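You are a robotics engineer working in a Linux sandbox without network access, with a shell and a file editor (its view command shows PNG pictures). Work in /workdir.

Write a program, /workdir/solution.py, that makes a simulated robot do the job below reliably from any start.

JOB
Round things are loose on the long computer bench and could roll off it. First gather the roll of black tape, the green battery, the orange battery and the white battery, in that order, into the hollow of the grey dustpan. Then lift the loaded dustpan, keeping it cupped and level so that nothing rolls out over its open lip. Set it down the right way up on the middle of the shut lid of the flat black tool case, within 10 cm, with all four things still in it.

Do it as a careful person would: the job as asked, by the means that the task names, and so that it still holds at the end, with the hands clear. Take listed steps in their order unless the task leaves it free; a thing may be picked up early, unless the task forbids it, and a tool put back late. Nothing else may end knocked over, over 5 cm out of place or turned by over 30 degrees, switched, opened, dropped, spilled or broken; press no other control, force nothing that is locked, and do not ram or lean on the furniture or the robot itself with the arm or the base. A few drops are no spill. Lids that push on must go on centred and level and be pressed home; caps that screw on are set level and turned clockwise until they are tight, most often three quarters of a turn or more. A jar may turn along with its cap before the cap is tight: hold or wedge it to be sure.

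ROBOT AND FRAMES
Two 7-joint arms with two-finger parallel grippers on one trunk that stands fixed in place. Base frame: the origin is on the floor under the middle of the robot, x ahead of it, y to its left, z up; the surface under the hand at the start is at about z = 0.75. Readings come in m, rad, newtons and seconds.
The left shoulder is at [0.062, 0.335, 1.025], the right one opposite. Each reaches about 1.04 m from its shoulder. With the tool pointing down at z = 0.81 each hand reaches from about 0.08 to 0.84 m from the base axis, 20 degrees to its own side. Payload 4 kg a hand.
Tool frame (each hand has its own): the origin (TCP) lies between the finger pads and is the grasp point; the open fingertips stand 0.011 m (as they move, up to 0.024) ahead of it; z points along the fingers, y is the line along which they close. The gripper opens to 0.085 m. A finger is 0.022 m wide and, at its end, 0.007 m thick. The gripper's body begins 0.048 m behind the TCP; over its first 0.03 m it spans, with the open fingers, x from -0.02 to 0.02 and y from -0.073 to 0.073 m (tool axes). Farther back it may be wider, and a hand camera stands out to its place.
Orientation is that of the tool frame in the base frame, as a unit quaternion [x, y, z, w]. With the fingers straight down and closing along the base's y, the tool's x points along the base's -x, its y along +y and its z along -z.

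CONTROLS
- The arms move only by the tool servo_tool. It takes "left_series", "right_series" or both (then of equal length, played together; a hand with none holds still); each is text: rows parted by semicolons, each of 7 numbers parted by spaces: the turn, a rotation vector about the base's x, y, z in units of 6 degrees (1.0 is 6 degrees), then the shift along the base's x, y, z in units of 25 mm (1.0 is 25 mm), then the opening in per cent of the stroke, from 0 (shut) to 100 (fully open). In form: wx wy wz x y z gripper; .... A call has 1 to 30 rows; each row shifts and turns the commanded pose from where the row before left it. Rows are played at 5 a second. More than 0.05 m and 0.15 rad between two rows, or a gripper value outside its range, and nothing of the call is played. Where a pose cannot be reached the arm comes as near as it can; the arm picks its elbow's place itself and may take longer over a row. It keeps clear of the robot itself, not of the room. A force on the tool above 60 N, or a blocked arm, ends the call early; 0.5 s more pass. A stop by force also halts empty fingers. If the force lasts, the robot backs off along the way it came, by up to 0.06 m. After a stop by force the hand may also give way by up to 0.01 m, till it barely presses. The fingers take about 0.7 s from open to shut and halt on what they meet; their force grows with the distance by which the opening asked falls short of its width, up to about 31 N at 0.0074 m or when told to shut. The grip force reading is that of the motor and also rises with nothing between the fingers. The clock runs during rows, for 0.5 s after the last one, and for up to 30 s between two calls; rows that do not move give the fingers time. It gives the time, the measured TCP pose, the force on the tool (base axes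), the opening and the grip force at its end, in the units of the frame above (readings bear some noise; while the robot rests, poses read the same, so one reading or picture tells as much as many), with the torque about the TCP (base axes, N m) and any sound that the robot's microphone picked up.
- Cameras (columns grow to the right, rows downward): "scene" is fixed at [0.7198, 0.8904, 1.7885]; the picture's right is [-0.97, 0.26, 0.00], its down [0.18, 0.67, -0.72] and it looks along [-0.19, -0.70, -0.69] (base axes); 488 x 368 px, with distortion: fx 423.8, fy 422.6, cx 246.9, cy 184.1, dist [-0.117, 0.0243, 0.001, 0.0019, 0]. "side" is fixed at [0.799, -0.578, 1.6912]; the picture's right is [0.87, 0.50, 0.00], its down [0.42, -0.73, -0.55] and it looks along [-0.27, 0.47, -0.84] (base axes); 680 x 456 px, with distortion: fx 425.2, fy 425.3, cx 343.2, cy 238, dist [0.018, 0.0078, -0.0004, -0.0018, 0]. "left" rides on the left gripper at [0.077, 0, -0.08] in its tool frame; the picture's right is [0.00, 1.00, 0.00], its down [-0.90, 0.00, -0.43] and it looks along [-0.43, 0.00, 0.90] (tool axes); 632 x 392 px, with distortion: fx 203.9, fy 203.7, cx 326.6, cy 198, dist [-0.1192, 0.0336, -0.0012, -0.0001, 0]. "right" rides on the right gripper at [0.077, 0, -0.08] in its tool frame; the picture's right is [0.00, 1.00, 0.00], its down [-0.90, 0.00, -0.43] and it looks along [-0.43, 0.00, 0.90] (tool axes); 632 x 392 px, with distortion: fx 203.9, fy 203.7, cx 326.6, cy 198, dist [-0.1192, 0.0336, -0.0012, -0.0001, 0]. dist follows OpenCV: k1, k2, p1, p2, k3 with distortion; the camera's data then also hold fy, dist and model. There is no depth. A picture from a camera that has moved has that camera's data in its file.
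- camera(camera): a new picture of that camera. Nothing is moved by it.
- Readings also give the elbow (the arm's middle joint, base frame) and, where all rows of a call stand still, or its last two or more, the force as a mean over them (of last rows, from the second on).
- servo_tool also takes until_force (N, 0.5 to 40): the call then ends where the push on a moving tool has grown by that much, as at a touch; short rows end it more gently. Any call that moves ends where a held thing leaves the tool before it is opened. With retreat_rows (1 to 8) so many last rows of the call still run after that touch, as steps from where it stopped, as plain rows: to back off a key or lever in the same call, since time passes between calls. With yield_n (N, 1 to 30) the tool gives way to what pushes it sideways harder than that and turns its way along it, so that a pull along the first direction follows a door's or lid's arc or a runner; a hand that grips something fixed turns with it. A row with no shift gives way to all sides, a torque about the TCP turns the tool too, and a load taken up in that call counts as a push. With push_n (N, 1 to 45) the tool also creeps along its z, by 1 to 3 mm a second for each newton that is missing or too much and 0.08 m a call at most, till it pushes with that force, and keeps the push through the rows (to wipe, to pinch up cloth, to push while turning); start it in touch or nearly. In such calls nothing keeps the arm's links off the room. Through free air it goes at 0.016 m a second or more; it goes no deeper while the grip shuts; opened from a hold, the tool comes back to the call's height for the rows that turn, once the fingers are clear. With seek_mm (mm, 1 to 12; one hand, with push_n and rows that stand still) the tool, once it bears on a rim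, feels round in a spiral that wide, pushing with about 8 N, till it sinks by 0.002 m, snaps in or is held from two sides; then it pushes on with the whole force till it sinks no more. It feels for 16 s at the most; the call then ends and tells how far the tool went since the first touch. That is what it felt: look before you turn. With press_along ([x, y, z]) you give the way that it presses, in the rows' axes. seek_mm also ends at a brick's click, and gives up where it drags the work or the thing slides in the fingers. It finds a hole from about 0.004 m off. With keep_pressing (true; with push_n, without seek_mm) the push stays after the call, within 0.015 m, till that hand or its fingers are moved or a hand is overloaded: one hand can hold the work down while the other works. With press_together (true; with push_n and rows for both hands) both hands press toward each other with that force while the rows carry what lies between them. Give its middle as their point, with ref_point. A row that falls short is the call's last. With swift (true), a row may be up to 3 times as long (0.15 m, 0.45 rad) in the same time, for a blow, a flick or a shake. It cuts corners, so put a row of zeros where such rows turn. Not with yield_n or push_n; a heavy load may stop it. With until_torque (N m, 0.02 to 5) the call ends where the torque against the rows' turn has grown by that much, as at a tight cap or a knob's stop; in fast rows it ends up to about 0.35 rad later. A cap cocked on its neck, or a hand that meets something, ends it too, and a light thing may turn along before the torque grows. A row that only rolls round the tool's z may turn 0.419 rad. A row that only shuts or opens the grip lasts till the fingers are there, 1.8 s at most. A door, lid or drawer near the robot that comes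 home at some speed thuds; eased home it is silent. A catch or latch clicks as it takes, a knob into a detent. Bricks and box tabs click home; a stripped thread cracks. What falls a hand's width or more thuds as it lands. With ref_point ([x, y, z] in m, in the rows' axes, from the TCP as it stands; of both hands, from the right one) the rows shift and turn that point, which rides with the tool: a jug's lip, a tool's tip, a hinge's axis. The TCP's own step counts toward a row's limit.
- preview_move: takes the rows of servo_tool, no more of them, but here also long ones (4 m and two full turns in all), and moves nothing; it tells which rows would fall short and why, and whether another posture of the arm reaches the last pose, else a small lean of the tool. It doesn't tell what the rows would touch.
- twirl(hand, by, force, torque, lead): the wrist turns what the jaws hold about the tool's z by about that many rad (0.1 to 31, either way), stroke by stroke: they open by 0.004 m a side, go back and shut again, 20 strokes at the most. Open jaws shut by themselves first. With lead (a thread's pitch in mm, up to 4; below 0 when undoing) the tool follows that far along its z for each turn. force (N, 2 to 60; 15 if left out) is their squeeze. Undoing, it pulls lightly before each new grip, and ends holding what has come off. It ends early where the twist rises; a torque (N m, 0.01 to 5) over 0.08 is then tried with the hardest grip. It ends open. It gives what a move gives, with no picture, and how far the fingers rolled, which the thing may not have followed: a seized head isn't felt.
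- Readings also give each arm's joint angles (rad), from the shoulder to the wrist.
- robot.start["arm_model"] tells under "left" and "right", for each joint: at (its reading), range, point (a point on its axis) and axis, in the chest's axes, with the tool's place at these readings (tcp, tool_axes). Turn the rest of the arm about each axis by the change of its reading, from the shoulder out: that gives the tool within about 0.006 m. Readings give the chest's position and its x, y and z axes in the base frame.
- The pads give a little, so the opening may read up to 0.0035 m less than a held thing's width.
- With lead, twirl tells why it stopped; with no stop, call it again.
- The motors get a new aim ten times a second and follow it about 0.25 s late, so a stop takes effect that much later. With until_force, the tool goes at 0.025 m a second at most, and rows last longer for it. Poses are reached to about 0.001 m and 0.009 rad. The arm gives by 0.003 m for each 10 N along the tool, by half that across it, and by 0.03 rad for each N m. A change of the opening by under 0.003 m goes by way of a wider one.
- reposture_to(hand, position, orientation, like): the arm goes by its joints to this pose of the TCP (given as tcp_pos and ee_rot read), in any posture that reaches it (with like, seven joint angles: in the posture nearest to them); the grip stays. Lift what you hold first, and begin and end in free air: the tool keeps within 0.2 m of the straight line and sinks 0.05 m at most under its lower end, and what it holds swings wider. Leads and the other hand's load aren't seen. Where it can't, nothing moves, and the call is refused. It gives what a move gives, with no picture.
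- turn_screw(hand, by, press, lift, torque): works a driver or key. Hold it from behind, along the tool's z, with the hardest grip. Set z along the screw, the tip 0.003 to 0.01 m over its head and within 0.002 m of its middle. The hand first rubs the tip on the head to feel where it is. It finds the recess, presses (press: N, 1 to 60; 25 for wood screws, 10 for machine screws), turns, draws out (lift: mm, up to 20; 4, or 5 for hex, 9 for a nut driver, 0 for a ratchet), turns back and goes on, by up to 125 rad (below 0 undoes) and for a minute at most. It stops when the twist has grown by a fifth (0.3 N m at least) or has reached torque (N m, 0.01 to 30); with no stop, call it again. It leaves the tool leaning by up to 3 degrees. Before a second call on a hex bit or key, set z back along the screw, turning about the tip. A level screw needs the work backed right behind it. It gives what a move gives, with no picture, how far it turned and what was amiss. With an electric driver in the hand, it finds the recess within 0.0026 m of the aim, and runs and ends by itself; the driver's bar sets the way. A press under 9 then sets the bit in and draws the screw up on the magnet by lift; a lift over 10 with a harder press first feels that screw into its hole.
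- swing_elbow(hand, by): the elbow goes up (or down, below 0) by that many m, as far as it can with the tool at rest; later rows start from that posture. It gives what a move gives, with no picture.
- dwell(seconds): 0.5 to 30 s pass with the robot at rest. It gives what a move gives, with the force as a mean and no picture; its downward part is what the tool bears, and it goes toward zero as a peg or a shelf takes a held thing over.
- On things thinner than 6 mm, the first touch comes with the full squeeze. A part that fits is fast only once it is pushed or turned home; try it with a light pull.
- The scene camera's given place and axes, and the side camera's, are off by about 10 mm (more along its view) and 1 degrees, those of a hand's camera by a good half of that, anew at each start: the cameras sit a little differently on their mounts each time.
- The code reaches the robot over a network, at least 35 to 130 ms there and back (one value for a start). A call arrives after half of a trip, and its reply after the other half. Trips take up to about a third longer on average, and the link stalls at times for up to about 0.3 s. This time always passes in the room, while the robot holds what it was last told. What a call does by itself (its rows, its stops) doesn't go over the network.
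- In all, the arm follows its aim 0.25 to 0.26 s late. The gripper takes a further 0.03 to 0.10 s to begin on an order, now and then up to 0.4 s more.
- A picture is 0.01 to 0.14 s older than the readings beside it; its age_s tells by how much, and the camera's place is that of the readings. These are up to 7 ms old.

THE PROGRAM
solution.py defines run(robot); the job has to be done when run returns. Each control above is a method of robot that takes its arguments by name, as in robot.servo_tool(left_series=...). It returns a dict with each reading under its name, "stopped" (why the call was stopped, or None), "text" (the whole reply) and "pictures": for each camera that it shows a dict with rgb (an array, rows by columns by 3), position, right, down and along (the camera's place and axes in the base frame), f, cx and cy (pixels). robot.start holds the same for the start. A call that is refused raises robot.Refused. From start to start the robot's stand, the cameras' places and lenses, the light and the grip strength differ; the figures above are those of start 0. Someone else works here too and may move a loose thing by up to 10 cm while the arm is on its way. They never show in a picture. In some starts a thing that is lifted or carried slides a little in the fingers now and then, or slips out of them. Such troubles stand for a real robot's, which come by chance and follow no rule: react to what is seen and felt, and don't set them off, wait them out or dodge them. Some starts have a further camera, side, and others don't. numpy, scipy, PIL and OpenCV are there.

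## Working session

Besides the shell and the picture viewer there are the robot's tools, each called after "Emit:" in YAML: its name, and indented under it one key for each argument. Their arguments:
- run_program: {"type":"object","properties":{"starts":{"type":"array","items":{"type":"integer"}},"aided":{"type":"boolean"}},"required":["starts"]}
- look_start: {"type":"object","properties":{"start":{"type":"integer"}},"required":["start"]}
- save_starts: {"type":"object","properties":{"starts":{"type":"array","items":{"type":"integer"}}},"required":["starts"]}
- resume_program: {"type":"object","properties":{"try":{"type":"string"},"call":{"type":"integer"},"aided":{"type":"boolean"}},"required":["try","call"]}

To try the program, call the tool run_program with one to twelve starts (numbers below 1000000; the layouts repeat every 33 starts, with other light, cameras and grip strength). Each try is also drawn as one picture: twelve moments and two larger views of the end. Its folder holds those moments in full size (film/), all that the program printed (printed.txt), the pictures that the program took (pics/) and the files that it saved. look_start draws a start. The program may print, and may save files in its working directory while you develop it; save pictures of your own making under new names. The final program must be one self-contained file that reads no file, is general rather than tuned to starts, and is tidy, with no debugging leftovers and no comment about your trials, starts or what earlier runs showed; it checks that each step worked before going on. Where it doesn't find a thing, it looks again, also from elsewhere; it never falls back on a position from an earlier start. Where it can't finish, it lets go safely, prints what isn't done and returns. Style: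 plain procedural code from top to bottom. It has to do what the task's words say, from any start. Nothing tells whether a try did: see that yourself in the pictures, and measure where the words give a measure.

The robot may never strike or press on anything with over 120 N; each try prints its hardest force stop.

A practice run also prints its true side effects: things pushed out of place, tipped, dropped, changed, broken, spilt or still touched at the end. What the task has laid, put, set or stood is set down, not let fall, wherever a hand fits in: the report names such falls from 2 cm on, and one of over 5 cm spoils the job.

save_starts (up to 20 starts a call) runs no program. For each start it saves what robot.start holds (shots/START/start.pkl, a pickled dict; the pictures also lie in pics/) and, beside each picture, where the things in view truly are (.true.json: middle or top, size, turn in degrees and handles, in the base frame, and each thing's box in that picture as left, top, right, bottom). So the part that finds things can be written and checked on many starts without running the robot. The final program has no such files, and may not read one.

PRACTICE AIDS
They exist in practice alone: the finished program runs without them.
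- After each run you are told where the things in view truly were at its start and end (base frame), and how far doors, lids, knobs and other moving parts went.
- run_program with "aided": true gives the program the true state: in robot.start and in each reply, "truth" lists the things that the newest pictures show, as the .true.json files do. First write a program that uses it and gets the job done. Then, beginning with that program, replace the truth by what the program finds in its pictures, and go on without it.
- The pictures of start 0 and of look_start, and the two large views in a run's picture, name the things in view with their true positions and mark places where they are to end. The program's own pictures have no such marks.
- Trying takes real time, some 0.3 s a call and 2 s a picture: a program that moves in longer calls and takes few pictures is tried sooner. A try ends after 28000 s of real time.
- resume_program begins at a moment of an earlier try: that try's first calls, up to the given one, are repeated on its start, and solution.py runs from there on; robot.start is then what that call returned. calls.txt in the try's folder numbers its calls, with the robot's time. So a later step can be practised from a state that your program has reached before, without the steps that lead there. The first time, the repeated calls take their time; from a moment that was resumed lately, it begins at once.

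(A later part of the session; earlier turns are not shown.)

```bash
cd /workdir && wc -l dev/p1.py dev/p2.py dev/hook.py && cat dev/p1.py
```

```text
  304 dev/p1.py
  516 dev/p2.py
   52 dev/hook.py
  872 total
"""Gather the tape and the three batteries into the dustpan and set the pan on the tool case."""
import itertools
from types import SimpleNamespace

import cv2
import numpy as np
from scipy.optimize import least_squares
from scipy.spatial.transform import Rotation

LEFT, RIGHT = "left", "right"
TAPE, GREEN, ORANGE, WHITE = THINGS = ("black tape", "green battery", "orange battery", "white battery")

# Sizes in m. A pose on the bench is (x, y, yaw in degrees). The pan's origin is on the bench under the
# root of its handle; u runs from there to the lip and v to the left.
BENCH = 0.75
LID = BENCH + 0.078
CASE_LENGTH, CASE_WIDTH = 0.22, 0.21
PAN_LENGTH, PAN_WIDTH, PAN_WALL, PAN_FLOOR = 0.2155, 0.239, 0.047, 0.003
PAN_HOLLOW, PAN_KINK, PAN_TOOTH_PITCH, HANDLE_LENGTH = 0.171, 0.059, 0.01255, 0.126
TAPE_RADIUS, TAPE_HEIGHT = 0.028, 0.019
CELL_RADIUS, CELL_LENGTH = 0.007, 0.05
PIXEL = 0.0015
DEBUG = {}


# ---------------------------------------------------------------- geometry

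def ramp(value, low, high):
    return np.clip((value - low) / (high - low), 0, 1)


def heading(yaw):
    """Unit vectors ahead and to the left for this yaw."""
    c, s = np.cos(np.radians(yaw)), np.sin(np.radians(yaw))
    return np.stack([c, s], -1), np.stack([-s, c], -1)


def on_bench(pose, u, v):
    ahead, left = heading(pose[2])
    return pose[:2] + u * ahead + v * left


def in_frame(pose, place):
    ahead, left = heading(pose[2])
    return (place[..., :2] - pose[:2]) @ np.stack([ahead, left], -1)


def around(place, reach):
    return np.array([place[0] - reach, place[0] + reach, place[1] - reach, place[1] + reach])


def grid(region, z):
    x, y = np.meshgrid(np.arange(region[0], region[1], PIXEL), np.arange(region[2], region[3], PIXEL), indexing="ij")
    return np.stack([x, y, np.full_like(x, z)], -1)


def search(score, low, high, step, seeds=8):
    """The best three parameters between low and high, and their score: a grid, then ever finer grids."""
    axes = [np.arange(a, b + s / 2, s) for a, b, s in zip(low, high, step)]
    nodes = np.stack(np.meshgrid(*axes), -1).reshape(-1, 3)
    values = np.concatenate([score(part, 1.0) for part in np.array_split(nodes, len(nodes) // 500 + 1)])
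    offsets = np.array(list(itertools.product(range(-2, 3), repeat=3))) * step
    results = []
    for _ in range(seeds):
        best = nodes[values.argmax()]
        values[(abs(nodes - best) < 1.5 * np.array(step)).all(1)] = -np.inf
        for scale in (0.5, 0.25, 0.12, 0.06, 0.03):
            near = score(best + offsets * scale, scale)
            best = best + offsets[near.argmax()] * scale
        results.append((best, near.max()))
    return max(results, key=lambda result: result[1])


# ---------------------------------------------------------------- cameras

def make_view(picture, mount):
    """A picture with its camera's place corrected by the mount's turn and shift."""
    axes = np.array([picture["right"], picture["down"], picture["along"]], float).T
    view = dict(picture)
    view["position"] = np.array(picture["position"], float) + axes @ mount[3:]
    view["axes"] = axes @ Rotation.from_rotvec(mount[:3]).as_matrix()
    view["log"] = np.log(picture["rgb"].astype(np.float32) + 12)
    return view


def sample(view, image, points):
    """The image's values at these points of the room, and which of them are in sight."""
    local = (points - view["position"]) @ view["axes"]
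    depth = np.maximum(local[..., 2], 1e-3)
    x, y = np.clip(local[..., 0] / depth, -2, 2), np.clip(local[..., 1] / depth, -2, 2)
    k1, k2, p1, p2, k3 = view["dist"][:5]
    r2 = x * x + y * y
    gain = 1 + r2 * (k1 + r2 * (k2 + r2 * k3))
    column = view["f"] * (x * gain + 2 * p1 * x * y + p2 * (r2 + 2 * x * x)) + view["cx"]
    row = view["fy"] * (y * gain + p1 * (r2 + 2 * y * y) + 2 * p2 * x * y) + view["cy"]
    past_fingers = y < np.where(abs(x) > 0.62, 0.52, 0.16)
    seen = (depth > 0.02) & past_fingers & (row > 2) & (column > 2) & (column < image.shape[1] - 3)
    values = cv2.remap(image, column.astype(np.float32), row.astype(np.float32), cv2.INTER_LINEAR,
                       borderMode=cv2.BORDER_REPLICATE)
    return values, seen


def detail(grey, fine, broad):
    return cv2.GaussianBlur(grey, (0, 0), fine) - cv2.GaussianBlur(grey, (0, 0), broad)


def edge_strength(view):
    grey = cv2.GaussianBlur(view["log"].mean(2), (0, 0), 1.0)
    return np.tanh(np.hypot(*np.gradient(grey)) / 0.04)


def match_features(views, points, window, levels):
    """For each pair of views, the rays (in camera axes) to the features that both show on the bench."""
    plans, masks, pairs = [], [], []
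    for view in views:
        grey, seen = sample(view, view["log"].mean(2), points)
        plans.append(np.clip(128 + 150 * detail(grey, 0.8, 6), 0, 255).astype(np.uint8))
        masks.append(cv2.erode(seen.astype(np.uint8), np.ones((15, 15), np.uint8)))
    for i, j in itertools.permutations(range(len(views)), 2):
        a = cv2.goodFeaturesToTrack(plans[i], 200, 0.02, 6, mask=masks[i] & masks[j], blockSize=7)
        if a is None:
            continue
        options = dict(winSize=(window, window), maxLevel=levels)
        b, found, error = cv2.calcOpticalFlowPyrLK(plans[i], plans[j], a, None, **options)
        back, _, _ = cv2.calcOpticalFlowPyrLK(plans[j], plans[i], b, None, **options)
        good = (found[:, 0] > 0) & (np.linalg.norm(back - a, axis=2)[:, 0] < 0.5) & (error[:, 0] < 14)
        places = [points[0, 0] + np.c_[p[good, 0, ::-1] * PIXEL, np.zeros(good.sum())] for p in (a, b)]
        pairs.append((i, j, *[(p - views[k]["position"]) @ views[k]["axes"] for k, p in zip((i, j), places)]))
    return pairs


def calibrate(pictures, region):
    """The turn and shift of a hand camera on its mount that make its pictures of the bench agree."""
    level = BENCH + 0.004
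    spread = np.array([0.01] * 3 + [0.006] * 3)
    mount = np.zeros(6)
    given = [make_view(picture, mount) for picture in pictures]

    def mismatch(trial, pairs):
        turn = Rotation.from_rotvec(trial[:3]).as_matrix()
        errors = [trial / spread]
        for i, j, a, b in pairs:
            a, b = a @ (given[i]["axes"] @ turn).T, b @ (given[j]["axes"] @ turn).T
            a, b = a / -a[:, 2:], b / -b[:, 2:]
            p, q = (given[k]["position"] + given[k]["axes"] @ trial[3:] for k in (i, j))
            gap = (p + a * (p[2] - level) - q - b * (q[2] - level))[:, :2]
            parallax = (a - b)[:, :2]
            size = np.linalg.norm(parallax, axis=1) + 1e-6
            errors.append((gap[:, 0] * parallax[:, 1] - gap[:, 1] * parallax[:, 0]) / size / 0.0005)
            errors.append((gap * parallax).sum(1) / size ** 2 / 0.004)
        return np.concatenate(errors)

    for window, levels in ((21, 2), (13, 0), (11, 0)):
        pairs = match_features([make_view(picture, mount) for picture in pictures], grid(region, level), window, levels)
        mount = least_squares(mismatch, mount, args=(pairs,), loss="cauchy", x_scale=spread,
                              f_scale=4 if levels else 1).x
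    return mount


# ---------------------------------------------------------------- finding things

def likeness(view, points):
    """Plan maps of how much each place looks like each thing's coat, or like a battery's gold cap."""
    image, seen = sample(view, view["log"], points)
    coarse = np.clip(image[::3, ::3] * 72 - 178, 0, 255).astype(np.uint8)
    ground = (cv2.medianBlur(coarse, 25).astype(np.float32) + 178.5) / 72
    ground = cv2.resize(cv2.GaussianBlur(ground, (0, 0), 1.5), image.shape[1::-1])
    r, g, b = np.moveaxis(image - ground, 2, 0)
    maps = {
        TAPE: ramp(-(r + g + b) / 3, 0.25, 0.6),
        GREEN: ramp(g - np.maximum(r, b - 0.15), 0.1, 0.35),
        ORANGE: ramp(r - g, 0.25, 0.5) * ramp(g - b, -0.15, 0.05),
        WHITE: np.clip((np.minimum(np.minimum(r, g), b + 0.05) + 0.1) / 0.25, -0.5, 3),
        "gold": ramp(np.minimum(r, g) - b, 0.15, 0.45) * ramp(r - g, 0.65, 0.4) * ramp(r - g, -0.1, 0.05),
    }
    return {name: (image * seen).astype(np.float32) for name, image in maps.items()}, seen


def mean_under(image, mask):
    return cv2.filter2D(image, -1, (mask / mask.sum()).astype(np.float32))


def strip(u, v, u0, u1, v0, v1):
    soft = PIXEL / 2
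    return (ramp(u, u0 - soft, u0 + soft) * ramp(u, u1 + soft, u1 - soft)
            * ramp(v, v0 - soft, v0 + soft) * ramp(v, v1 + soft, v1 - soft))


def tape_scores(dark):
    """High where a ring is dark all the way round and its surroundings are not."""
    x, y = np.meshgrid(*[np.arange(-29, 30) * PIXEL] * 2, indexing="ij")
    radius, sector = np.hypot(x, y), np.floor(np.arctan2(y, x) * 4 / np.pi) % 8
    ring = (radius > 0.017) & (radius < TAPE_RADIUS - 0.001)
    weakest = np.min([mean_under(dark, ring & (sector == k)) for k in range(8)], axis=0)
    outside = mean_under(dark, (radius > TAPE_RADIUS + 0.001) & (radius < 0.043))
    return [weakest - 1.2 * outside], [0.0]


def battery_scores(coat, gold):
    """For each yaw, high where a coated body stands out from both flanks and ends in a gold cap."""
    x, y = np.meshgrid(*[np.arange(-24, 25) * PIXEL] * 2, indexing="ij")
    end, r = CELL_LENGTH / 2, CELL_RADIUS
    scores, yaws = [], np.arange(0, 360, 6.0)
    for yaw in yaws:
        u, v = np.moveaxis(in_frame(np.array([0, 0, yaw]), np.stack([x, y], -1)), 2, 0)
        body = mean_under(coat, strip(u, v, -end, 0.012, -r + 0.001, r - 0.001))
        flanks = [mean_under(coat, strip(u, side * v, -end, 0.012, r, 2 * r)) for side in (-1, 1)]
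        cap = strip(u, v, 0.013, end, -r, r)
        tip = mean_under(gold, cap) - mean_under(gold, strip(u, v, -end, end + r, -2 * r, 2 * r) * (1 - cap))
        scores.append(np.sqrt(np.tanh(1.3 * np.maximum(body - np.maximum(*flanks), 0)) * np.maximum(tip, 0)))
    return scores, yaws


def find_things(view, region, floor=BENCH):
    """The poses of those of the four things that lie in this region of the view."""
    margin = 40
    points = grid(region + margin * PIXEL * np.array([-1, 1, -1, 1]), floor + 0.008)
    maps, seen = likeness(view, points)
    found = {}
    for name in THINGS:
        scores, yaws = tape_scores(maps[name]) if name == TAPE else battery_scores(maps[name], maps["gold"])
        whole = cv2.getStructuringElement(cv2.MORPH_ELLIPSE, (41, 41) if name == TAPE else (25, 25))
        scores = (np.array(scores) * cv2.erode(seen.astype(np.uint8), whole))[:, margin:-margin, margin:-margin]
        k, i, j = np.unravel_index(scores.argmax(), scores.shape)
        DEBUG[name] = (scores.max(0), points[margin:-margin, margin:-margin])
        pose = np.r_[points[i + margin, j + margin, :2], yaws[k]]
        if name == TAPE and scores[k, i, j] > 0.45:
            found[name] = find_outline(view, tape_outline(), around(pose, 0.005), (0, 0), floor, least=-1)
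        elif scores[k, i, j] > 0.5:
            found[name] = pose
            u, v = np.moveaxis(in_frame(pose, points), 2, 0)
            maps["gold"] *= 1 - strip(u, v, -0.03, 0.033, -0.012, 0.012)
    return found


def edge_rows(corners):
    """Rows of u, v, height and outward normal along a chain of edges whose darker side is on the left."""
    rows = []
    for start, end in zip(np.array(corners), np.array(corners[1:])):
        du, dv, _ = end - start
        length = np.hypot(du, dv)
        count = round(length / 0.01)
        rows += [[*(start + (k + 0.5) / count * (end - start)), dv / length, -du / length, 1] for k in range(count)]
    return rows


def pan_outline():
    """The pan's walls, the step behind its dark lip, and the light teeth along its dark back wall."""
    half = PAN_WIDTH / 2
    side = [(0.003, half, PAN_WALL), (PAN_KINK, half, PAN_WALL), (PAN_LENGTH, half, 0)]
    rows = edge_rows([(u, -v, z) for u, v, z in side] + side[::-1])
    rows += edge_rows([(PAN_HOLLOW, half, PAN_FLOOR), (PAN_HOLLOW, -half, PAN_FLOOR)])
    for tooth, way in itertools.product(range(2, 9), (-1, 1)):
        rows.append([0.003, way * (tooth + 0.5) * PAN_TOOTH_PITCH, PAN_WALL, -1, 0, 1])
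        rows.append([0.008, way * (tooth * PAN_TOOTH_PITCH + 0.0019), PAN_WALL, 0, -way, 0])
    return np.array(rows)


def tape_outline():
    outward = heading(np.arange(0, 360, 10))[0]
    return np.array([[*(TAPE_RADIUS * normal), TAPE_HEIGHT, *normal, 1] for normal in outward])


def case_outline():
    ring = [(-1, -1), (1, -1), (1, 1), (-1, 1), (-1, -1)]
    return np.array(edge_rows([(a * CASE_LENGTH / 2, b * CASE_WIDTH / 2, LID - BENCH - 0.002) for a, b in ring]))


def find_outline(view, outline, region, yaws, floor=BENCH, least=0.45):
    """The pose at which an outline is dark within and light without, or None if it fits nowhere.

    A wall that faces the camera shows its foot against the bench, any other its top.
    """
    grey = cv2.GaussianBlur(view["log"][..., :2].mean(2), (0, 0), 0.7)
    u, v, top, normal_u, normal_v, is_wall = outline.T[..., None]

    def score(poses, scale):
        ahead, left = (axis[:, None] for axis in heading(poses[:, 2]))
        places = poses[:, None, :2] + ahead * u + left * v
        normals = ahead * normal_u + left * normal_v
        facing = ((view["position"][:2] - places) * normals).sum(-1, keepdims=True) * is_wall > 0
        heights = floor + np.where(facing, 0, top)
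        offset = normals * max(0.008 * scale, 0.0015)
        inner, seen = sample(view, grey, np.concatenate([places - offset, heights], -1))
        outer, _ = sample(view, grey, np.concatenate([places + offset, heights], -1))
        return (np.tanh((outer - inner) / 0.4) * seen).sum(1) / np.maximum(seen.sum(1), 0.55 * len(outline))

    pose, value = search(score, (region[0], region[2], yaws[0]), (region[1], region[3], yaws[1]), (0.01, 0.01, 5))
    DEBUG["outline"] = value
    return pose if value > least else None


def find_pan_near(view, pan, floor=BENCH):
    return find_outline(view, pan_outline(), around(pan, 0.11), (pan[2] - 25, pan[2] + 25), floor)


def find_bench_edge(views):
    """The x of the bench's front edge, where the brown floor and chairs give way to its pale top."""
    points = grid((0.2, 0.5, -0.5, 0.2), BENCH)
    rise = 0
    for view in views:
        blue, seen = sample(view, view["log"][..., 2].copy(), points)
        rise += (np.tanh((blue[4:] - blue[:-4]) / 0.8) * (seen[4:] & seen[:-4])).sum(1)
    return points[2 + rise.argmax(), 0, 0]
```

```bash
cd /workdir && cat dev/p2.py
```

```text
# ---------------------------------------------------------------- arms
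# A hand's pose is (x, y, z, yaw, pitch, roll). With all angles 0 the fingers point down and the camera
# stands out ahead; a positive pitch swings the fingers forward.

SHOULDERS = {LEFT: np.array([0.062, 0.335, 1.025]), RIGHT: np.array([0.062, -0.335, 1.025])}
PARKED = {LEFT: (0.45, 0.45, 1.1, 0), RIGHT: (0.42, -0.66, 1.08, 0)}
FINGERS_DOWN = Rotation.from_euler("x", 180, degrees=True)
STROKE = 0.085


class Unfinished(Exception):
    """The job cannot go on; the text says why."""


def full(pose):
    return np.r_[pose, np.zeros(6 - len(pose))]


def turn_of(pose):
    return Rotation.from_euler("ZYX", full(pose)[3:] * [1, -1, 1], degrees=True)


def hand_pose(rig, hand):
    angles = (Rotation.from_quat(rig.readings[hand + "_ee_rot"]) * FINGERS_DOWN.inv()).as_euler("ZYX", degrees=True)
    return np.r_[rig.readings[hand + "_tcp_pos"], angles * [1, -1, 1]]


def width(rig, hand):
    return rig.readings[hand + "_grip_width"]


def reaches(hand, pose):
    wrist = np.array(pose[:3]) + turn_of(pose).apply([0, 0, 0.31])
    return 0.25 < np.linalg.norm(wrist - SHOULDERS[hand]) < 0.72


def play(rig, hand, steps, **options):
    """Play steps (a turn in degrees and a shift in m) at the hand's present opening; False after a stop."""
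    rows = [np.r_[step[:3] / 6, step[3:] / 0.025, 100 * rig.openings[hand] / STROKE] for step in steps]
    for first in range(0, len(rows), 30):
        series = "; ".join(" ".join(f"{number:.4f}" for number in row) for row in rows[first:first + 30])
        rig.readings = rig.robot.servo_tool(**{hand + "_series": series}, **options)
        if rig.readings["stopped"]:
            return False
    return True


def move(rig, hand, goal, speed=0.22, exact=False, **options):
    """Move the hand along a straight line, easing in and out; True if it got there."""
    goal = full(goal)
    for _ in range(3 if exact else 1):
        start = hand_pose(rig, hand)
        way = goal - start
        seconds = 1.5 * max(np.linalg.norm(way[:3]) / speed, np.linalg.norm(way[3:]) / 35)
        time = np.linspace(0, 1, int(5 * seconds) + 2)
        poses = start + np.outer(time * time * (3 - 2 * time), way)
        steps = [np.r_[(turn_of(b) * turn_of(a).inv()).as_rotvec(degrees=True), (b - a)[:3]]
                 for a, b in zip(poses, poses[1:])]
        if not play(rig, hand, steps, **options):
            return False
        miss = np.linalg.norm((goal - hand_pose(rig, hand))[:3])
        if miss < 0.0012:
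            break
    return miss < 0.01


def travel(rig, hand, goal):
    """Move an empty hand through free air."""
    if not (move(rig, hand, goal) or move(rig, hand, goal, speed=0.08)):
        raise Unfinished(f"the {hand} arm could not get to {np.round(goal[:3], 2)}")


def rise(rig, hand, by):
    move(rig, hand, hand_pose(rig, hand) + [0, 0, by, 0, 0, 0])


def take_over(rig, hand, goal):
    """Send the other hand out of the way, then bring this one to the goal."""
    other = RIGHT if hand == LEFT else LEFT
    if np.linalg.norm(hand_pose(rig, other)[:3] - PARKED[other][:3]) > 0.02:
        travel(rig, other, PARKED[other])
    travel(rig, hand, goal)


def set_fingers(rig, hand, opening):
    rig.openings[hand] = min(opening, STROKE)
    play(rig, hand, [np.zeros(6)])


def take_picture(rig, hand):
    return rig.robot.camera(camera=hand)["pictures"][hand]


def look(rig, hand):
    return make_view(take_picture(rig, hand), rig.mounts[hand])


# ---------------------------------------------------------------- getting to know the bench

SURVEYS = {
    LEFT: ((0.45, 0.36, 1.0, -160, -17, 6), (0.49, 0.05, 1.05, -160, 0, 0), (0.54, 0.05, 0.98, -90, 0, -12),
           (0.45, 0.32, 1.0, -90, -10, 18), (0.57, 0.36, 0.97, 0, -10, 0), (0.39, 0.05, 1.01, 0, 20, 0)),
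    RIGHT: ((0.41, -0.2, 1.0, 160, -17, -6), (0.49, -0.05, 1.05, 160, 0, 0), (0.54, -0.05, 0.98, 90, 0, 12),
            (0.41, -0.16, 1.0, 90, -10, -18), (0.53, -0.2, 0.97, 0, -10, 0), (0.39, -0.05, 1.01, 0, 20, 0)),
}
SURVEYED = {LEFT: (0.34, 0.72, -0.25, 0.7), RIGHT: (0.34, 0.72, -0.55, 0.35)}
UNFOLDED = {LEFT: (0.52, 0.33, 1.07, -160), RIGHT: (0.46, -0.25, 1.07, 160)}
LOOKOUTS = ((RIGHT, (0.47, -0.20, 1.04, 0, 8)), (RIGHT, (0.47, -0.42, 1.0, 0, 8)), (RIGHT, (0.47, 0.0, 1.0, 0, 8)),
            (RIGHT, (0.50, -0.25, 1.0, 90, 8)), (LEFT, (0.47, 0.25, 1.04, 0, 8)))
CASE_LOOKOUTS = ((0.62, 0.35, 1.07, 0, 20), (0.60, 0.25, 1.12, 0, 20), (0.60, 0.42, 1.12, 0, 20))


def raise_elbow(rig, hand):
    """Bring the arm into a posture with its elbow up and its wrist free to turn both ways."""
    pose, goal = hand_pose(rig, hand), UNFOLDED[hand]
    move(rig, hand, (min(pose[0], 0.45), pose[1], max(pose[2], 1.08), *pose[3:]))
    posture = [0, 0.25, 0, 1.45, 0, 1.45, np.radians(abs(goal[3]))]
    rig.readings = rig.robot.reposture_to(hand=hand, position=list(goal[:3]), like=posture,
                                          orientation=(turn_of(goal) * FINGERS_DOWN).as_quat().tolist())


def survey(rig):
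    """Calibrate both hand cameras on the bench and find its front edge."""
    for hand in (LEFT, RIGHT):
        raise_elbow(rig, hand)
    for hand in (LEFT, RIGHT):
        pictures = []
        for pose in SURVEYS[hand]:
            take_over(rig, hand, pose)
            pictures.append(take_picture(rig, hand))
        rig.mounts[hand] = calibrate(pictures, SURVEYED[hand])
    rig.edge = find_bench_edge([make_view(picture, rig.mounts[RIGHT]) for picture in pictures])


def overview(rig):
    """The poses of the pan and the four things on the bench, from as many lookouts as it takes."""
    pan, things = None, {}
    for hand, pose in LOOKOUTS:
        take_over(rig, hand, pose)
        view = look(rig, hand)
        if pan is None:
            region = (rig.edge - 0.07, 0.62, pose[1] - 0.33, pose[1] + 0.33)
            pan = find_outline(view, pan_outline(), region, (-45, 45), least=0.55)
        things = {**find_things(view, np.array([rig.edge + 0.015, 0.7, pose[1] - 0.35, pose[1] + 0.4])), **things}
        if pan is not None and len(things) == len(THINGS):
            return pan, things
    unseen = [name for name in THINGS if name not in things] + ["dustpan"] * (pan is None)
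    raise Unfinished("could not find the " + " or the ".join(unseen))


def find_case(rig):
    for pose in CASE_LOOKOUTS:
        take_over(rig, LEFT, pose)
        case = find_outline(look(rig, LEFT), case_outline(), (0.6, 0.9, 0.05, 0.6), (-30, 30), least=0.33)
        if case is not None:
            return case
    raise Unfinished("could not find the tool case")


# ---------------------------------------------------------------- gathering

SLOTS = {TAPE: -0.015, GREEN: -0.075, ORANGE: 0.075, WHITE: 0.045}


def in_hollow(pan, pose):
    u, v = in_frame(pan, pose)
    return 0 < u < PAN_HOLLOW - 0.025 and abs(v) < PAN_WIDTH / 2


def discs(pose, spots, radius):
    return np.array([[*on_bench(pose, u, v), radius] for u, v in spots])


def footprint(name, pose):
    if name == TAPE:
        return discs(pose, [(0, 0)], TAPE_RADIUS)
    return discs(pose, [(u, 0) for u in np.linspace(-0.02, 0.02, 5)], CELL_RADIUS)


def fingertips(pose, opening):
    return discs(pose, itertools.product((-0.007, 0, 0.007), (-opening / 2 - 0.004, opening / 2 + 0.004)), 0.005)


def obstacles(name, pan, things):
    """Discs that cover the pan's walls and all things but the named one."""
    half = PAN_WIDTH / 2
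    walls = [(0, v) for v in np.linspace(-half, half, 25)]
    walls += itertools.product(np.linspace(0, PAN_LENGTH, 22), (-half, half))
    return np.vstack([discs(pan, walls, 0.002)] + [footprint(n, p) for n, p in things.items() if n != name])


def clearance(a, b):
    return (np.linalg.norm(a[:, None, :2] - b[:, :2], axis=2) - a[:, None, 2] - b[:, 2]).min()


def plan_grasp(hand, name, pan, things):
    """The yaw and opening that leave the fingers room and keep the camera away from the back of the bench."""
    x, y, axis = things[name]
    yaws = np.arange(-90, 151, 15) if name == TAPE else [a for a in axis + np.arange(-360, 181, 180) if -110 < a < 160]
    others = obstacles(name, pan, things)

    def merit(choice):
        yaw, opening = choice
        room = min(clearance(fingertips(np.array([x, y, yaw]), opening), others), 0.008)
        overhang = max(x + 0.1 * np.cos(np.radians(yaw)) - 0.68, 0)
        return room - overhang + 0.1 * opening - 1e-5 * abs(yaw - (0 if name == TAPE or hand == LEFT else 40))

    return max(itertools.product(yaws, (STROKE, 0.072) if name == TAPE else (0.042, 0.026)), key=merit)


def plan_slot(name, pan, things):
    """A free place (u, v) deep in the pan. Batteries go in lengthwise, so that they cannot roll to the lip."""
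    others = obstacles(name, pan, things)
    opening = 2 * (TAPE_RADIUS if name == TAPE else CELL_RADIUS) + 0.011

    def merit(slot):
        pose = np.r_[on_bench(pan, *slot), pan[2]]
        room = clearance(np.vstack([footprint(name, pose), fingertips(pose, opening)]), others)
        return 20 * min(room, 0.002) - np.hypot(slot[0] - 0.06, slot[1] - SLOTS[name])

    return max(itertools.product(np.arange(0.06, 0.121, 0.01), np.arange(-0.08, 0.081, 0.005)), key=merit)


def holds(rig, hand, size):
    return abs(width(rig, hand) - size) < 0.005


def pick_up(rig, hand, name, pan, things, height, size):
    """Look at the thing from close by and grip it; True if the fingers hold it."""
    for _ in range(3):
        yaw, rig.openings[hand] = plan_grasp(hand, name, pan, things)
        expected = things[name]
        take_over(rig, hand, (*expected[:2], BENCH + 0.11, yaw))
        near = find_things(look(rig, hand), around(expected, 0.07))
        if name not in near:
            return False
        things.update(near)
        if np.linalg.norm((things[name] - expected)[:2]) < 0.015:
            break
    else:
        return False
    yaw, rig.openings[hand] = plan_grasp(hand, name, pan, things)
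    travel(rig, hand, (*things[name][:2], height + 0.05, yaw))
    if not move(rig, hand, (*things[name][:2], height, yaw), speed=0.05, exact=True, until_force=6):
        if hand_pose(rig, hand)[2] > height + 0.005:
            return False
    set_fingers(rig, hand, 0)
    return holds(rig, hand, size)


def put_in_pan(rig, hand, name, pan, things, height, size):
    """Carry the held thing in low over the shallow end of the pan's wall and lower it till it touches."""
    start = hand_pose(rig, hand)
    u, v = in_frame(pan, start)
    level = height + (0.07 if u < 0.02 and abs(v) < PAN_WIDTH / 2 + 0.03 else 0.049)
    gate = on_bench(pan, 0.15, np.clip(v, -0.17, 0.17))
    slot = plan_slot(name, pan, things)
    route = [(*start[:2], level, start[3]), (*gate, level, start[3]), (*gate, level, pan[2]),
             (*on_bench(pan, 0.14, slot[1]), level, pan[2]), (*on_bench(pan, *slot), level, pan[2])]
    if not all(move(rig, hand, pose, speed=0.12) and holds(rig, hand, size) for pose in route):
        return
    again = find_pan_near(look(rig, hand), pan)
    pan = pan if again is None else again
    over_slot = (*on_bench(pan, *slot), level, pan[2])
    if not move(rig, hand, over_slot, speed=0.08, exact=True):
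        return
    move(rig, hand, (*over_slot[:2], height - 0.003, pan[2]), speed=0.04, until_force=3)
    if holds(rig, hand, size) and hand_pose(rig, hand)[2] > height + PAN_FLOOR + 0.012:
        if all(move(rig, hand, pose, speed=0.12) for pose in [over_slot, *route[::-1]]):
            move(rig, hand, start, speed=0.04, until_force=3)


def let_go(rig, hand):
    """Set down what the hand still holds, open it a little and lift it clear."""
    pose = hand_pose(rig, hand)
    if rig.openings[hand] == 0 and width(rig, hand) > 0.005 and pose[2] > BENCH + 0.035:
        move(rig, hand, (*pose[:2], BENCH + 0.024, *pose[3:]), speed=0.04, until_force=4)
    if rig.openings[hand] == 0:
        set_fingers(rig, hand, width(rig, hand) + 0.011)
    rise(rig, hand, 0.08)


def fetch(rig, name, pan, things):
    """One attempt at putting a thing into the pan; the next overview tells how it went."""
    height, size = (BENCH + 0.023, 2 * TAPE_RADIUS) if name == TAPE else (BENCH + 0.026, 2 * CELL_RADIUS)
    places = (things[name][:2], on_bench(pan, 0.15, 0))
    hands = [hand for hand in (RIGHT, LEFT) if all(reaches(hand, (*place, BENCH + 0.08)) for place in places)]
    if not hands:
        raise Unfinished(f"no arm reaches both the {name} and the dustpan")
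    if pick_up(rig, hands[0], name, pan, things, height, size):
        put_in_pan(rig, hands[0], name, pan, things, height, size)
    let_go(rig, hands[0])


# ---------------------------------------------------------------- carrying the pan
# A hold is (u, z, lean): where the grasp point is in the pan's frame, and the hand's pitch against the pan.

LEANS = {LEFT: 20, RIGHT: 4}
HANDLE_WIDTH = 0.022
CUPPED = 4
CLEARANCE = 0.035
HANDOVER_Y = -0.18


def first_hold(hand):
    """A hold at the root of the handle, with the fingertips against the back wall to bear the pan's torque."""
    lean = np.radians(LEANS[hand])
    return np.array([-0.011 * np.cos(lean) - 0.021 * np.sin(lean), 0.04, LEANS[hand]])


def hand_for_pan(hold, pan, z, tilt=0):
    """The hand's pose that puts the pan's origin at this pose and height, its lip raised by tilt."""
    frame = (*pan[:2], z, pan[2], tilt)
    return np.r_[frame[:3] + turn_of(frame).apply([hold[0], 0, hold[1]]), pan[2], tilt + hold[2], 0]


def pan_marks():
    """Points (u, v, height) on what never changes in the pan's looks: its side walls, rims and teeth."""
    half = PAN_WIDTH / 2 - 0.002
    marks = list(itertools.product(np.arange(0.001, 0.016, 0.002), np.arange(0.03, 0.11, 0.001), [PAN_WALL]))
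    for u in np.arange(0.012, PAN_HOLLOW, 0.004):
        rim = np.interp(u, (PAN_KINK, PAN_LENGTH), (PAN_WALL, 0))
        marks += [(u, v, PAN_FLOOR) for v in np.arange(half - 0.008, half, 0.0007)]
        marks += [(u, half, z) for z in np.arange(PAN_FLOOR, rim, 0.001)]
        marks += [(u, v, rim) for v in np.arange(half, half + 0.006, 0.0005)]
    return np.vstack([marks, np.array(marks) * [1, -1, 1]])


def track_hold(rig, grip):
    """See how the pan now sits in the fingers, against the picture taken at the grip; False if it has slipped."""
    marks, edges, now = pan_marks(), edge_strength(grip.view), edge_strength(look(rig, grip.hand))

    def at_marks(image, candidates, blur):
        u, z, lean = marks[:, 0] - candidates[:, :1], marks[:, 2] - candidates[:, 1:2], np.radians(candidates[:, 2:])
        local = [u * np.cos(lean) + z * np.sin(lean), marks[:, 1] + 0 * u, z * np.cos(lean) - u * np.sin(lean)]
        places = grip.pose[:3] + np.stack(local, -1) @ turn_of(grip.pose).as_matrix().T
        return sample(grip.view, detail(image, blur, 4 * blur + 4), places)

    def score(candidates, scale):
        blur = max(4 * scale, 1)
        (expected,), (seen,) = at_marks(edges, grip.first[None], blur)
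        values = at_marks(now, candidates, blur)[0][:, seen]
        return values @ expected[seen] / (np.linalg.norm(values, axis=1) * np.linalg.norm(expected[seen]) + 1e-6)

    low, high = grip.hold - [0.012, 0.004, 4], grip.hold + [0.008, 0.04, 16]
    grip.hold, value = search(score, low, high, (0.004, 0.004, 2), seeds=3)
    DEBUG["track"] = value
    return value > 0.4 and grip.hold[1] - grip.first[1] < 0.015


def grip_pan(rig, hand, pan, floor=BENCH):
    """Look at the pan from close by and grip its handle; returns the grip, or None."""
    hold = first_hold(hand)
    rig.openings[hand] = 0.05
    for height, aside in ((0.14, 0.04 * (hand == LEFT)), (0.075, 0)):
        take_over(rig, hand, hand_for_pan(hold + [-0.01, height, 0], pan + [0, aside, 0], floor))
        pan = find_pan_near(look(rig, hand), pan, floor)
        if pan is None or not reaches(hand, hand_for_pan(hold, pan, floor)):
            return None
    travel(rig, hand, hand_for_pan(hold + [-0.014, 0.055, 0], pan, floor))
    for offset in ([-0.01, 0, 0], [0, 0, 0]):
        if not move(rig, hand, hand_for_pan(hold + offset, pan, floor), speed=0.04, exact=True, until_force=6):
            rise(rig, hand, 0.08)
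            return None
    set_fingers(rig, hand, 0)
    view, pose = look(rig, hand), hand_pose(rig, hand)
    gripped = find_pan_near(view, pan, floor)
    if not holds(rig, hand, HANDLE_WIDTH) or (gripped is not None and np.linalg.norm((gripped - pan)[:2]) > 0.012):
        release_pan(rig, hand)
        return None
    hold = np.array([hold[0], pose[2] - floor, pose[4]])
    return SimpleNamespace(hand=hand, pose=pose, view=view, first=hold, hold=hold, pan=pan, z=floor)


def release_pan(rig, hand):
    set_fingers(rig, hand, 0.05)
    pose = hand_pose(rig, hand)
    move(rig, hand, np.r_[pose[:3] + turn_of(pose).apply([-0.008, 0, 0.08]), pose[3:]])


def carry_pan(rig, grip, pan, z, tilt=CUPPED, **options):
    """Carry the pan there in short legs, levelling it anew whenever it has slid; True if it got there."""
    start, goal = np.r_[grip.pan, grip.z], np.r_[pan, z]
    legs = int(np.linalg.norm((goal - start)[[0, 1, 3]]) / 0.1) + 1
    for stage in np.linspace(start, goal, legs + 1)[1:]:
        grip.pan, grip.z = stage[:3], stage[3]
        for _ in range(4):
            hold = grip.hold
            arrived = move(rig, grip.hand, hand_for_pan(hold, grip.pan, grip.z, tilt), speed=0.1, **options)
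            if not (arrived and holds(rig, grip.hand, HANDLE_WIDTH) and track_hold(rig, grip)):
                return False
            if (abs(grip.hold - hold) < [0.005, 0.005, 1.5]).all():
                break
    return True


def set_pan_down(rig, grip, floor):
    """Level the pan just over the floor and lower it till that bears it; True if it does."""
    if not carry_pan(rig, grip, grip.pan, floor + 0.015, tilt=0):
        return False
    move(rig, grip.hand, hand_for_pan(grip.hold, grip.pan, floor - 0.015), speed=0.025, until_force=5)
    return holds(rig, grip.hand, HANDLE_WIDTH) and bool(rig.readings["stopped"])


def lift_pan(rig, grip):
    """Lift the pan, and bring it forward till its handle is clear of the chairs that stand at the bench."""
    z = grip.z + CLEARANCE
    ahead = np.array([rig.edge + HANDLE_LENGTH - 0.01, grip.pan[1] + 0.02, 0])
    return carry_pan(rig, grip, grip.pan, z) and carry_pan(rig, grip, ahead, z)


def end_carry(rig, grip, set_down):
    if set_down or not holds(rig, grip.hand, HANDLE_WIDTH):
        release_pan(rig, grip.hand)
    else:
        let_go(rig, grip.hand)


def hand_over(rig, pan):
    """Bring the pan within the left arm's reach, with the right one."""
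    grip = grip_pan(rig, RIGHT, pan)
    if grip is None:
        return
    carried = lift_pan(rig, grip) and carry_pan(rig, grip, (grip.pan[0], HANDOVER_Y, 0), grip.z)
    if carried:
        forward = grip.pan
        carried = (carry_pan(rig, grip, (rig.edge + 0.067, HANDOVER_Y, 0), grip.z, until_force=5)
                   or carry_pan(rig, grip, forward, grip.z))
    end_carry(rig, grip, carried and set_pan_down(rig, grip, BENCH))


def case_seen_from_right(rig, case):
    """The pan hides the case from the left camera, so the right one checks that it has not been moved."""
    move(rig, RIGHT, (0.54, case[1] - 0.45, 1.12, 0, 22, 35))
    again = find_outline(look(rig, RIGHT), case_outline(), around(case, 0.11), (case[2] - 20, case[2] + 20), least=0.3)
    return again if again is not None and np.linalg.norm((again - case)[:2]) > 0.025 else case


def pan_on_case(case):
    return np.array([case[0] - PAN_HOLLOW / 2, case[1], 0])


def place_on_case(rig, grip, case):
    z = LID + CLEARANCE
    carried = carry_pan(rig, grip, grip.pan, z) and carry_pan(rig, grip, pan_on_case(case), z)
    end_carry(rig, grip, carried and set_pan_down(rig, grip, LID))


def deliver(rig, pan):
    """One attempt at carrying the pan from the bench onto the case; returns the case's pose."""
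    case = find_case(rig)
    grip = grip_pan(rig, LEFT, pan)
    if grip is None:
        return case
    if lift_pan(rig, grip) and carry_pan(rig, grip, (grip.pan[0], case[1] - 0.27, 0), grip.z):
        case = case_seen_from_right(rig, case)
        place_on_case(rig, grip, case)
    else:
        end_carry(rig, grip, False)
    return case


def check_delivery(rig, case):
    """See if the pan stands on the lid, centre it if need be, and note what is in it; False if it is not there."""
    goal = pan_on_case(case)
    for _ in range(4):
        take_over(rig, LEFT, (goal[0] - 0.02, goal[1], LID + 0.2, 0, 12))
        view = look(rig, LEFT)
        pan = find_pan_near(view, goal, LID)
        if pan is None:
            return False
        things = find_things(view, around(on_bench(pan, PAN_HOLLOW / 2, 0), 0.12), LID + PAN_FLOOR)
        rig.loose = [name for name in THINGS if name not in things or not in_hollow(pan, things[name])]
        if np.linalg.norm((pan - goal)[:2]) < 0.04:
            return True
        grip = grip_pan(rig, LEFT, pan, LID)
        if grip is not None:
            place_on_case(rig, grip, case)
    raise Unfinished("could not centre the dustpan on the lid")


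# ---------------------------------------------------------------- the job

def do_job(rig):
    survey(rig)
    for _ in range(20):
        pan, things = overview(rig)
        rig.loose = [name for name in THINGS if not in_hollow(pan, things[name])]
        if rig.loose:
            fetch(rig, rig.loose[0], pan, things)
        elif not reaches(LEFT, hand_for_pan(first_hold(LEFT), pan, BENCH)):
            hand_over(rig, pan)
        elif check_delivery(rig, deliver(rig, pan)):
            rig.delivered = True
            return
    raise Unfinished("too many attempts failed")


def run(robot):
    rig = SimpleNamespace(robot=robot, readings=robot.start, openings={LEFT: STROKE, RIGHT: STROKE}, mounts={},
                          edge=None, loose=list(THINGS), delivered=False)
    try:
        do_job(rig)
    except (Unfinished, robot.Refused) as problem:
        print(f"Stopped: {problem}.")
        for hand in (LEFT, RIGHT):
            if rig.openings[hand] == 0:
                let_go(rig, hand)
    for name in rig.loose:
        print(f"Not done: the {name} is not known to be in the dustpan.")
    if not rig.delivered:
        print("Not done: the dustpan is not on the middle of the tool case.")
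    elif not rig.loose:
        print("Done: the dustpan stands on the tool case with all four things in it.")
```

```bash
cd /workdir && cat dev/hook.py dev/build.sh dev/sum.py; ls dev runs
```

```text
# ======== development hook ========
import pickle as _pk, time as _tm, traceback as _tb
np.set_printoptions(precision=3, suppress=True, linewidth=220)
_LOG = []; _OUT = []; _T = {}
_N = dict(zip(THINGS, ['insulating tape', 'green cell', 'orange cell', 'white cell']))
def _p(*a):
    _OUT.append(' '.join(str(x) for x in a))
def _flush():
    open('log.txt', 'w').write('\n'.join(_OUT) + '\n'); _pk.dump(_LOG, open('log.pkl', 'wb'))
def _who(): return '<'.join(f.name for f in _tb.extract_stack()[::-1] if not f.name.startswith('_') and f.name not in ('move','travel','take_over','look','take_picture','<genexpr>','rise'))[:34]
def take_picture(rig, hand):
    r = rig.robot.camera(camera=hand); p = r['pictures'][hand]; _T.clear()
    for t in r.get('truth') or []:
        if 'centre' in t: _T[t['name']] = t
    _LOG.append(dict(tag=_who(), cam=hand, pic=p, state={k: v for k, v in rig.readings.items() if k not in ('pictures', 'arm_model', 'truth')}, truth=r.get('truth'), mount=rig.mounts.get(hand)))
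    t = _T.get('dustpan')
    _p('PIC', len(_LOG) - 1, hand, _LOG[-1]['tag'], *(['pan', t['centre'], t['yaw'], 'tilt', t['tilt'], t['foot_top_z']] if t else []))
    return p
_move = move
def move(rig, hand, goal, **kw):
    ok = _move(rig, hand, goal, **kw); r = rig.readings
    _p(f"{r['clock']:.0f} {hand[0]} {_who().split('<')[0]}", full(goal), ok, 'e', ((hand_pose(rig, hand) - full(goal)) * [1e3, 1e3, 1e3, 1, 1, 1]).round(1), 'F', r[hand + '_force'], 'M', r[hand + '_moment'], 'w', r[hand + '_grip_width'], ('STOP ' + r['stopped'][:110]) if r['stopped'] else '', 'REACH' if 'reach' in r['text'] else '')
    return ok
_set_fingers = set_fingers
def set_fingers(rig, hand, opening):
    _set_fingers(rig, hand, opening); r = rig.readings; _p('  fingers', round(opening, 3), r[hand + '_grip_width'], r[hand + '_grasp_force'], r[hand + '_force'], r['stopped'] or '')
_find_things = find_things
def find_things(view, region, floor=BENCH):
    F = _find_things(view, region, floor)
    _p('  things', *[f"{n[:5]} {DEBUG[n][0].max():.2f}" + ((f" {F[n]}" + (f" e{((F[n][:2] - _T[_N[n]]['centre'][:2]) * 1e3).round()}" if _N[n] in _T else '')) if n in F else '') + ' |' for n in THINGS])
    return F
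_find_outline = find_outline
def find_outline(view, outline, region, yaws, floor=BENCH, **kw):
    q = _find_outline(view, outline, region, yaws, floor, **kw)
    if len(outline) == 36: return q
    is_pan = outline[:, 5].min() == 0; e = ''
    t = _T.get('dustpan' if is_pan else 'tool case lid')
    if t and q is not None: e = ((q - (np.r_[t['centre'][:2] - heading(t['yaw'])[0] * 0.046, t['yaw']] if is_pan else np.r_[t['centre'][:2], 3])) * [1e3, 1e3, 1]).round(1)
    _p('  outline', 'pan' if is_pan else 'case', q, round(float(DEBUG['outline']), 2), 'e', e); return q
_track_hold = track_hold
def track_hold(rig, grip):
    ok = _track_hold(rig, grip); _p('  hold', ((grip.hold - grip.first) * [1e3, 1e3, 1]).round(1), round(float(DEBUG['track']), 2), 'tilt', round(hand_pose(rig, grip.hand)[4] - grip.hold[2], 1), ok); return ok
_survey = survey
def survey(rig):
    _survey(rig); _p('mounts', {h: np.r_[np.degrees(m[:3]), m[3:] * 1e3].round(2) for h, m in rig.mounts.items()}, 'edge', rig.edge, rig.readings['left_joint angles'], rig.readings['right_joint angles'])
_run = run
def run(robot):
    t0 = _tm.time()
    try: _run(robot)
    finally: _p('real', round(_tm.time() - t0)); _flush()
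cd /workdir; cat dev/p1.py dev/p2.py dev/hook.py > solution.py; python3 -c "import ast;ast.parse(open('solution.py').read())"; python3 -m pyflakes solution.py 2>/dev/null
import sys,re,glob
for f in sys.argv[1:]:
    T=open(f+'/log.txt').read().split('\n'); tag=''; S={}; notes=[]; leans=[]; lo={}
    for l in T:
        if l.startswith('PIC'): tag=l.split()[3].split('<')[0]; idx=l.split()[1]; S[tag]=S.get(tag,0)+1
        m=re.match(r'  outline (\w+) (None|\[.*?\]) ([\d.-]+) e ?(\[.*\])?',l)
        if m:
            k=m[1]+':'+tag[:6]; lo[k]=min(lo.get(k,9),float(m[3]))
            if m[2]=='None': notes.append(f'{idx} {k} None')
            elif m[4]:
                e=[float(x) for x in m[4][1:-1].split()]
                if max(map(abs,e[:2]))>(4 if m[1]=='pan' else 12): notes.append(f'{idx} {k} e{e}')
        if l.startswith('  things'):
            for p in l[9:].split('|')[:4]:
                w=p.split()
                if len(w)>2:
                    lo[w[0]]=min(lo.get(w[0],9),float(w[1]))
                    m=re.search(r'e\[(.*)\]',p)
                    if m and max(abs(float(x)) for x in m[1].split())>3: notes.append(f'{idx} {w[0]} e{m[1]}')
                elif tag in('overview','check_delivery'): notes.append(f'{idx} {w[0]} missed {w[1]}')
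        m=re.match(r'  hold \[(.*)\] ([\d.-]+)',l)
        if m:
            h=[float(x) for x in m[1].split()]; lo['track']=min(lo.get('track',9),float(m[2]))
            if not leans or max(abs(a-b) for a,b in zip(h,leans[-1][1]))>2: leans.append((idx,h))
        if re.match(r'\d+ [lr] ',l) and (' False ' in l or 'STOP' in l) and not ('force on the tool changed' in l and l.split()[2] in('put_in_pan','set_pan_down')): notes.append(re.sub(r'\s+',' ',l)[:230])
    print(f[5:],{k[:6]:v for k,v in S.items() if k!='survey'},T[-2]); print('   min',' '.join(f'{k}={v}' for k,v in lo.items())); print('   holds',leans)
    for n in notes: print('   !',n)
dev:
Q.pkl
a.png
b.png
build.sh
cal.py
e1.py
e2.py
e3.py
e4.py
hook.py
lib0.py
lib1.py
m_left.png
m_right.png
m_scene.png
m_side.png
mont.py
o1.txt
o2.txt
ov.py
p1.py
p2.py
ref_006_start1.pkl
ref_006_start8.pkl
sum.py
t10.py
t11.py
t12.py
t13.py
t14.py
t2.py
t3.py
t4.py
t5.py
t6.py
t7.py
t8.py
t9.py
true_mounts.pkl
util.py
v1.py
v2.py

runs:
002_start0
003_start0
004_start1
004_start2
004_start3
004_start4
004_start5
004_start6
005_start15
005_start2
005_start7
005_start9
006_start1
006_start10
006_start11
006_start15
006_start4
006_start8
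007_start7
008_start10
008_start11
008_start12
008_start13
008_start14
008_start15
008_start16
008_start8
009_start12
009_start17
009_start18
009_start19
009_start20
009_start21
009_start22
009_start23
009_start24
009_start25
009_start26
009_start27
```

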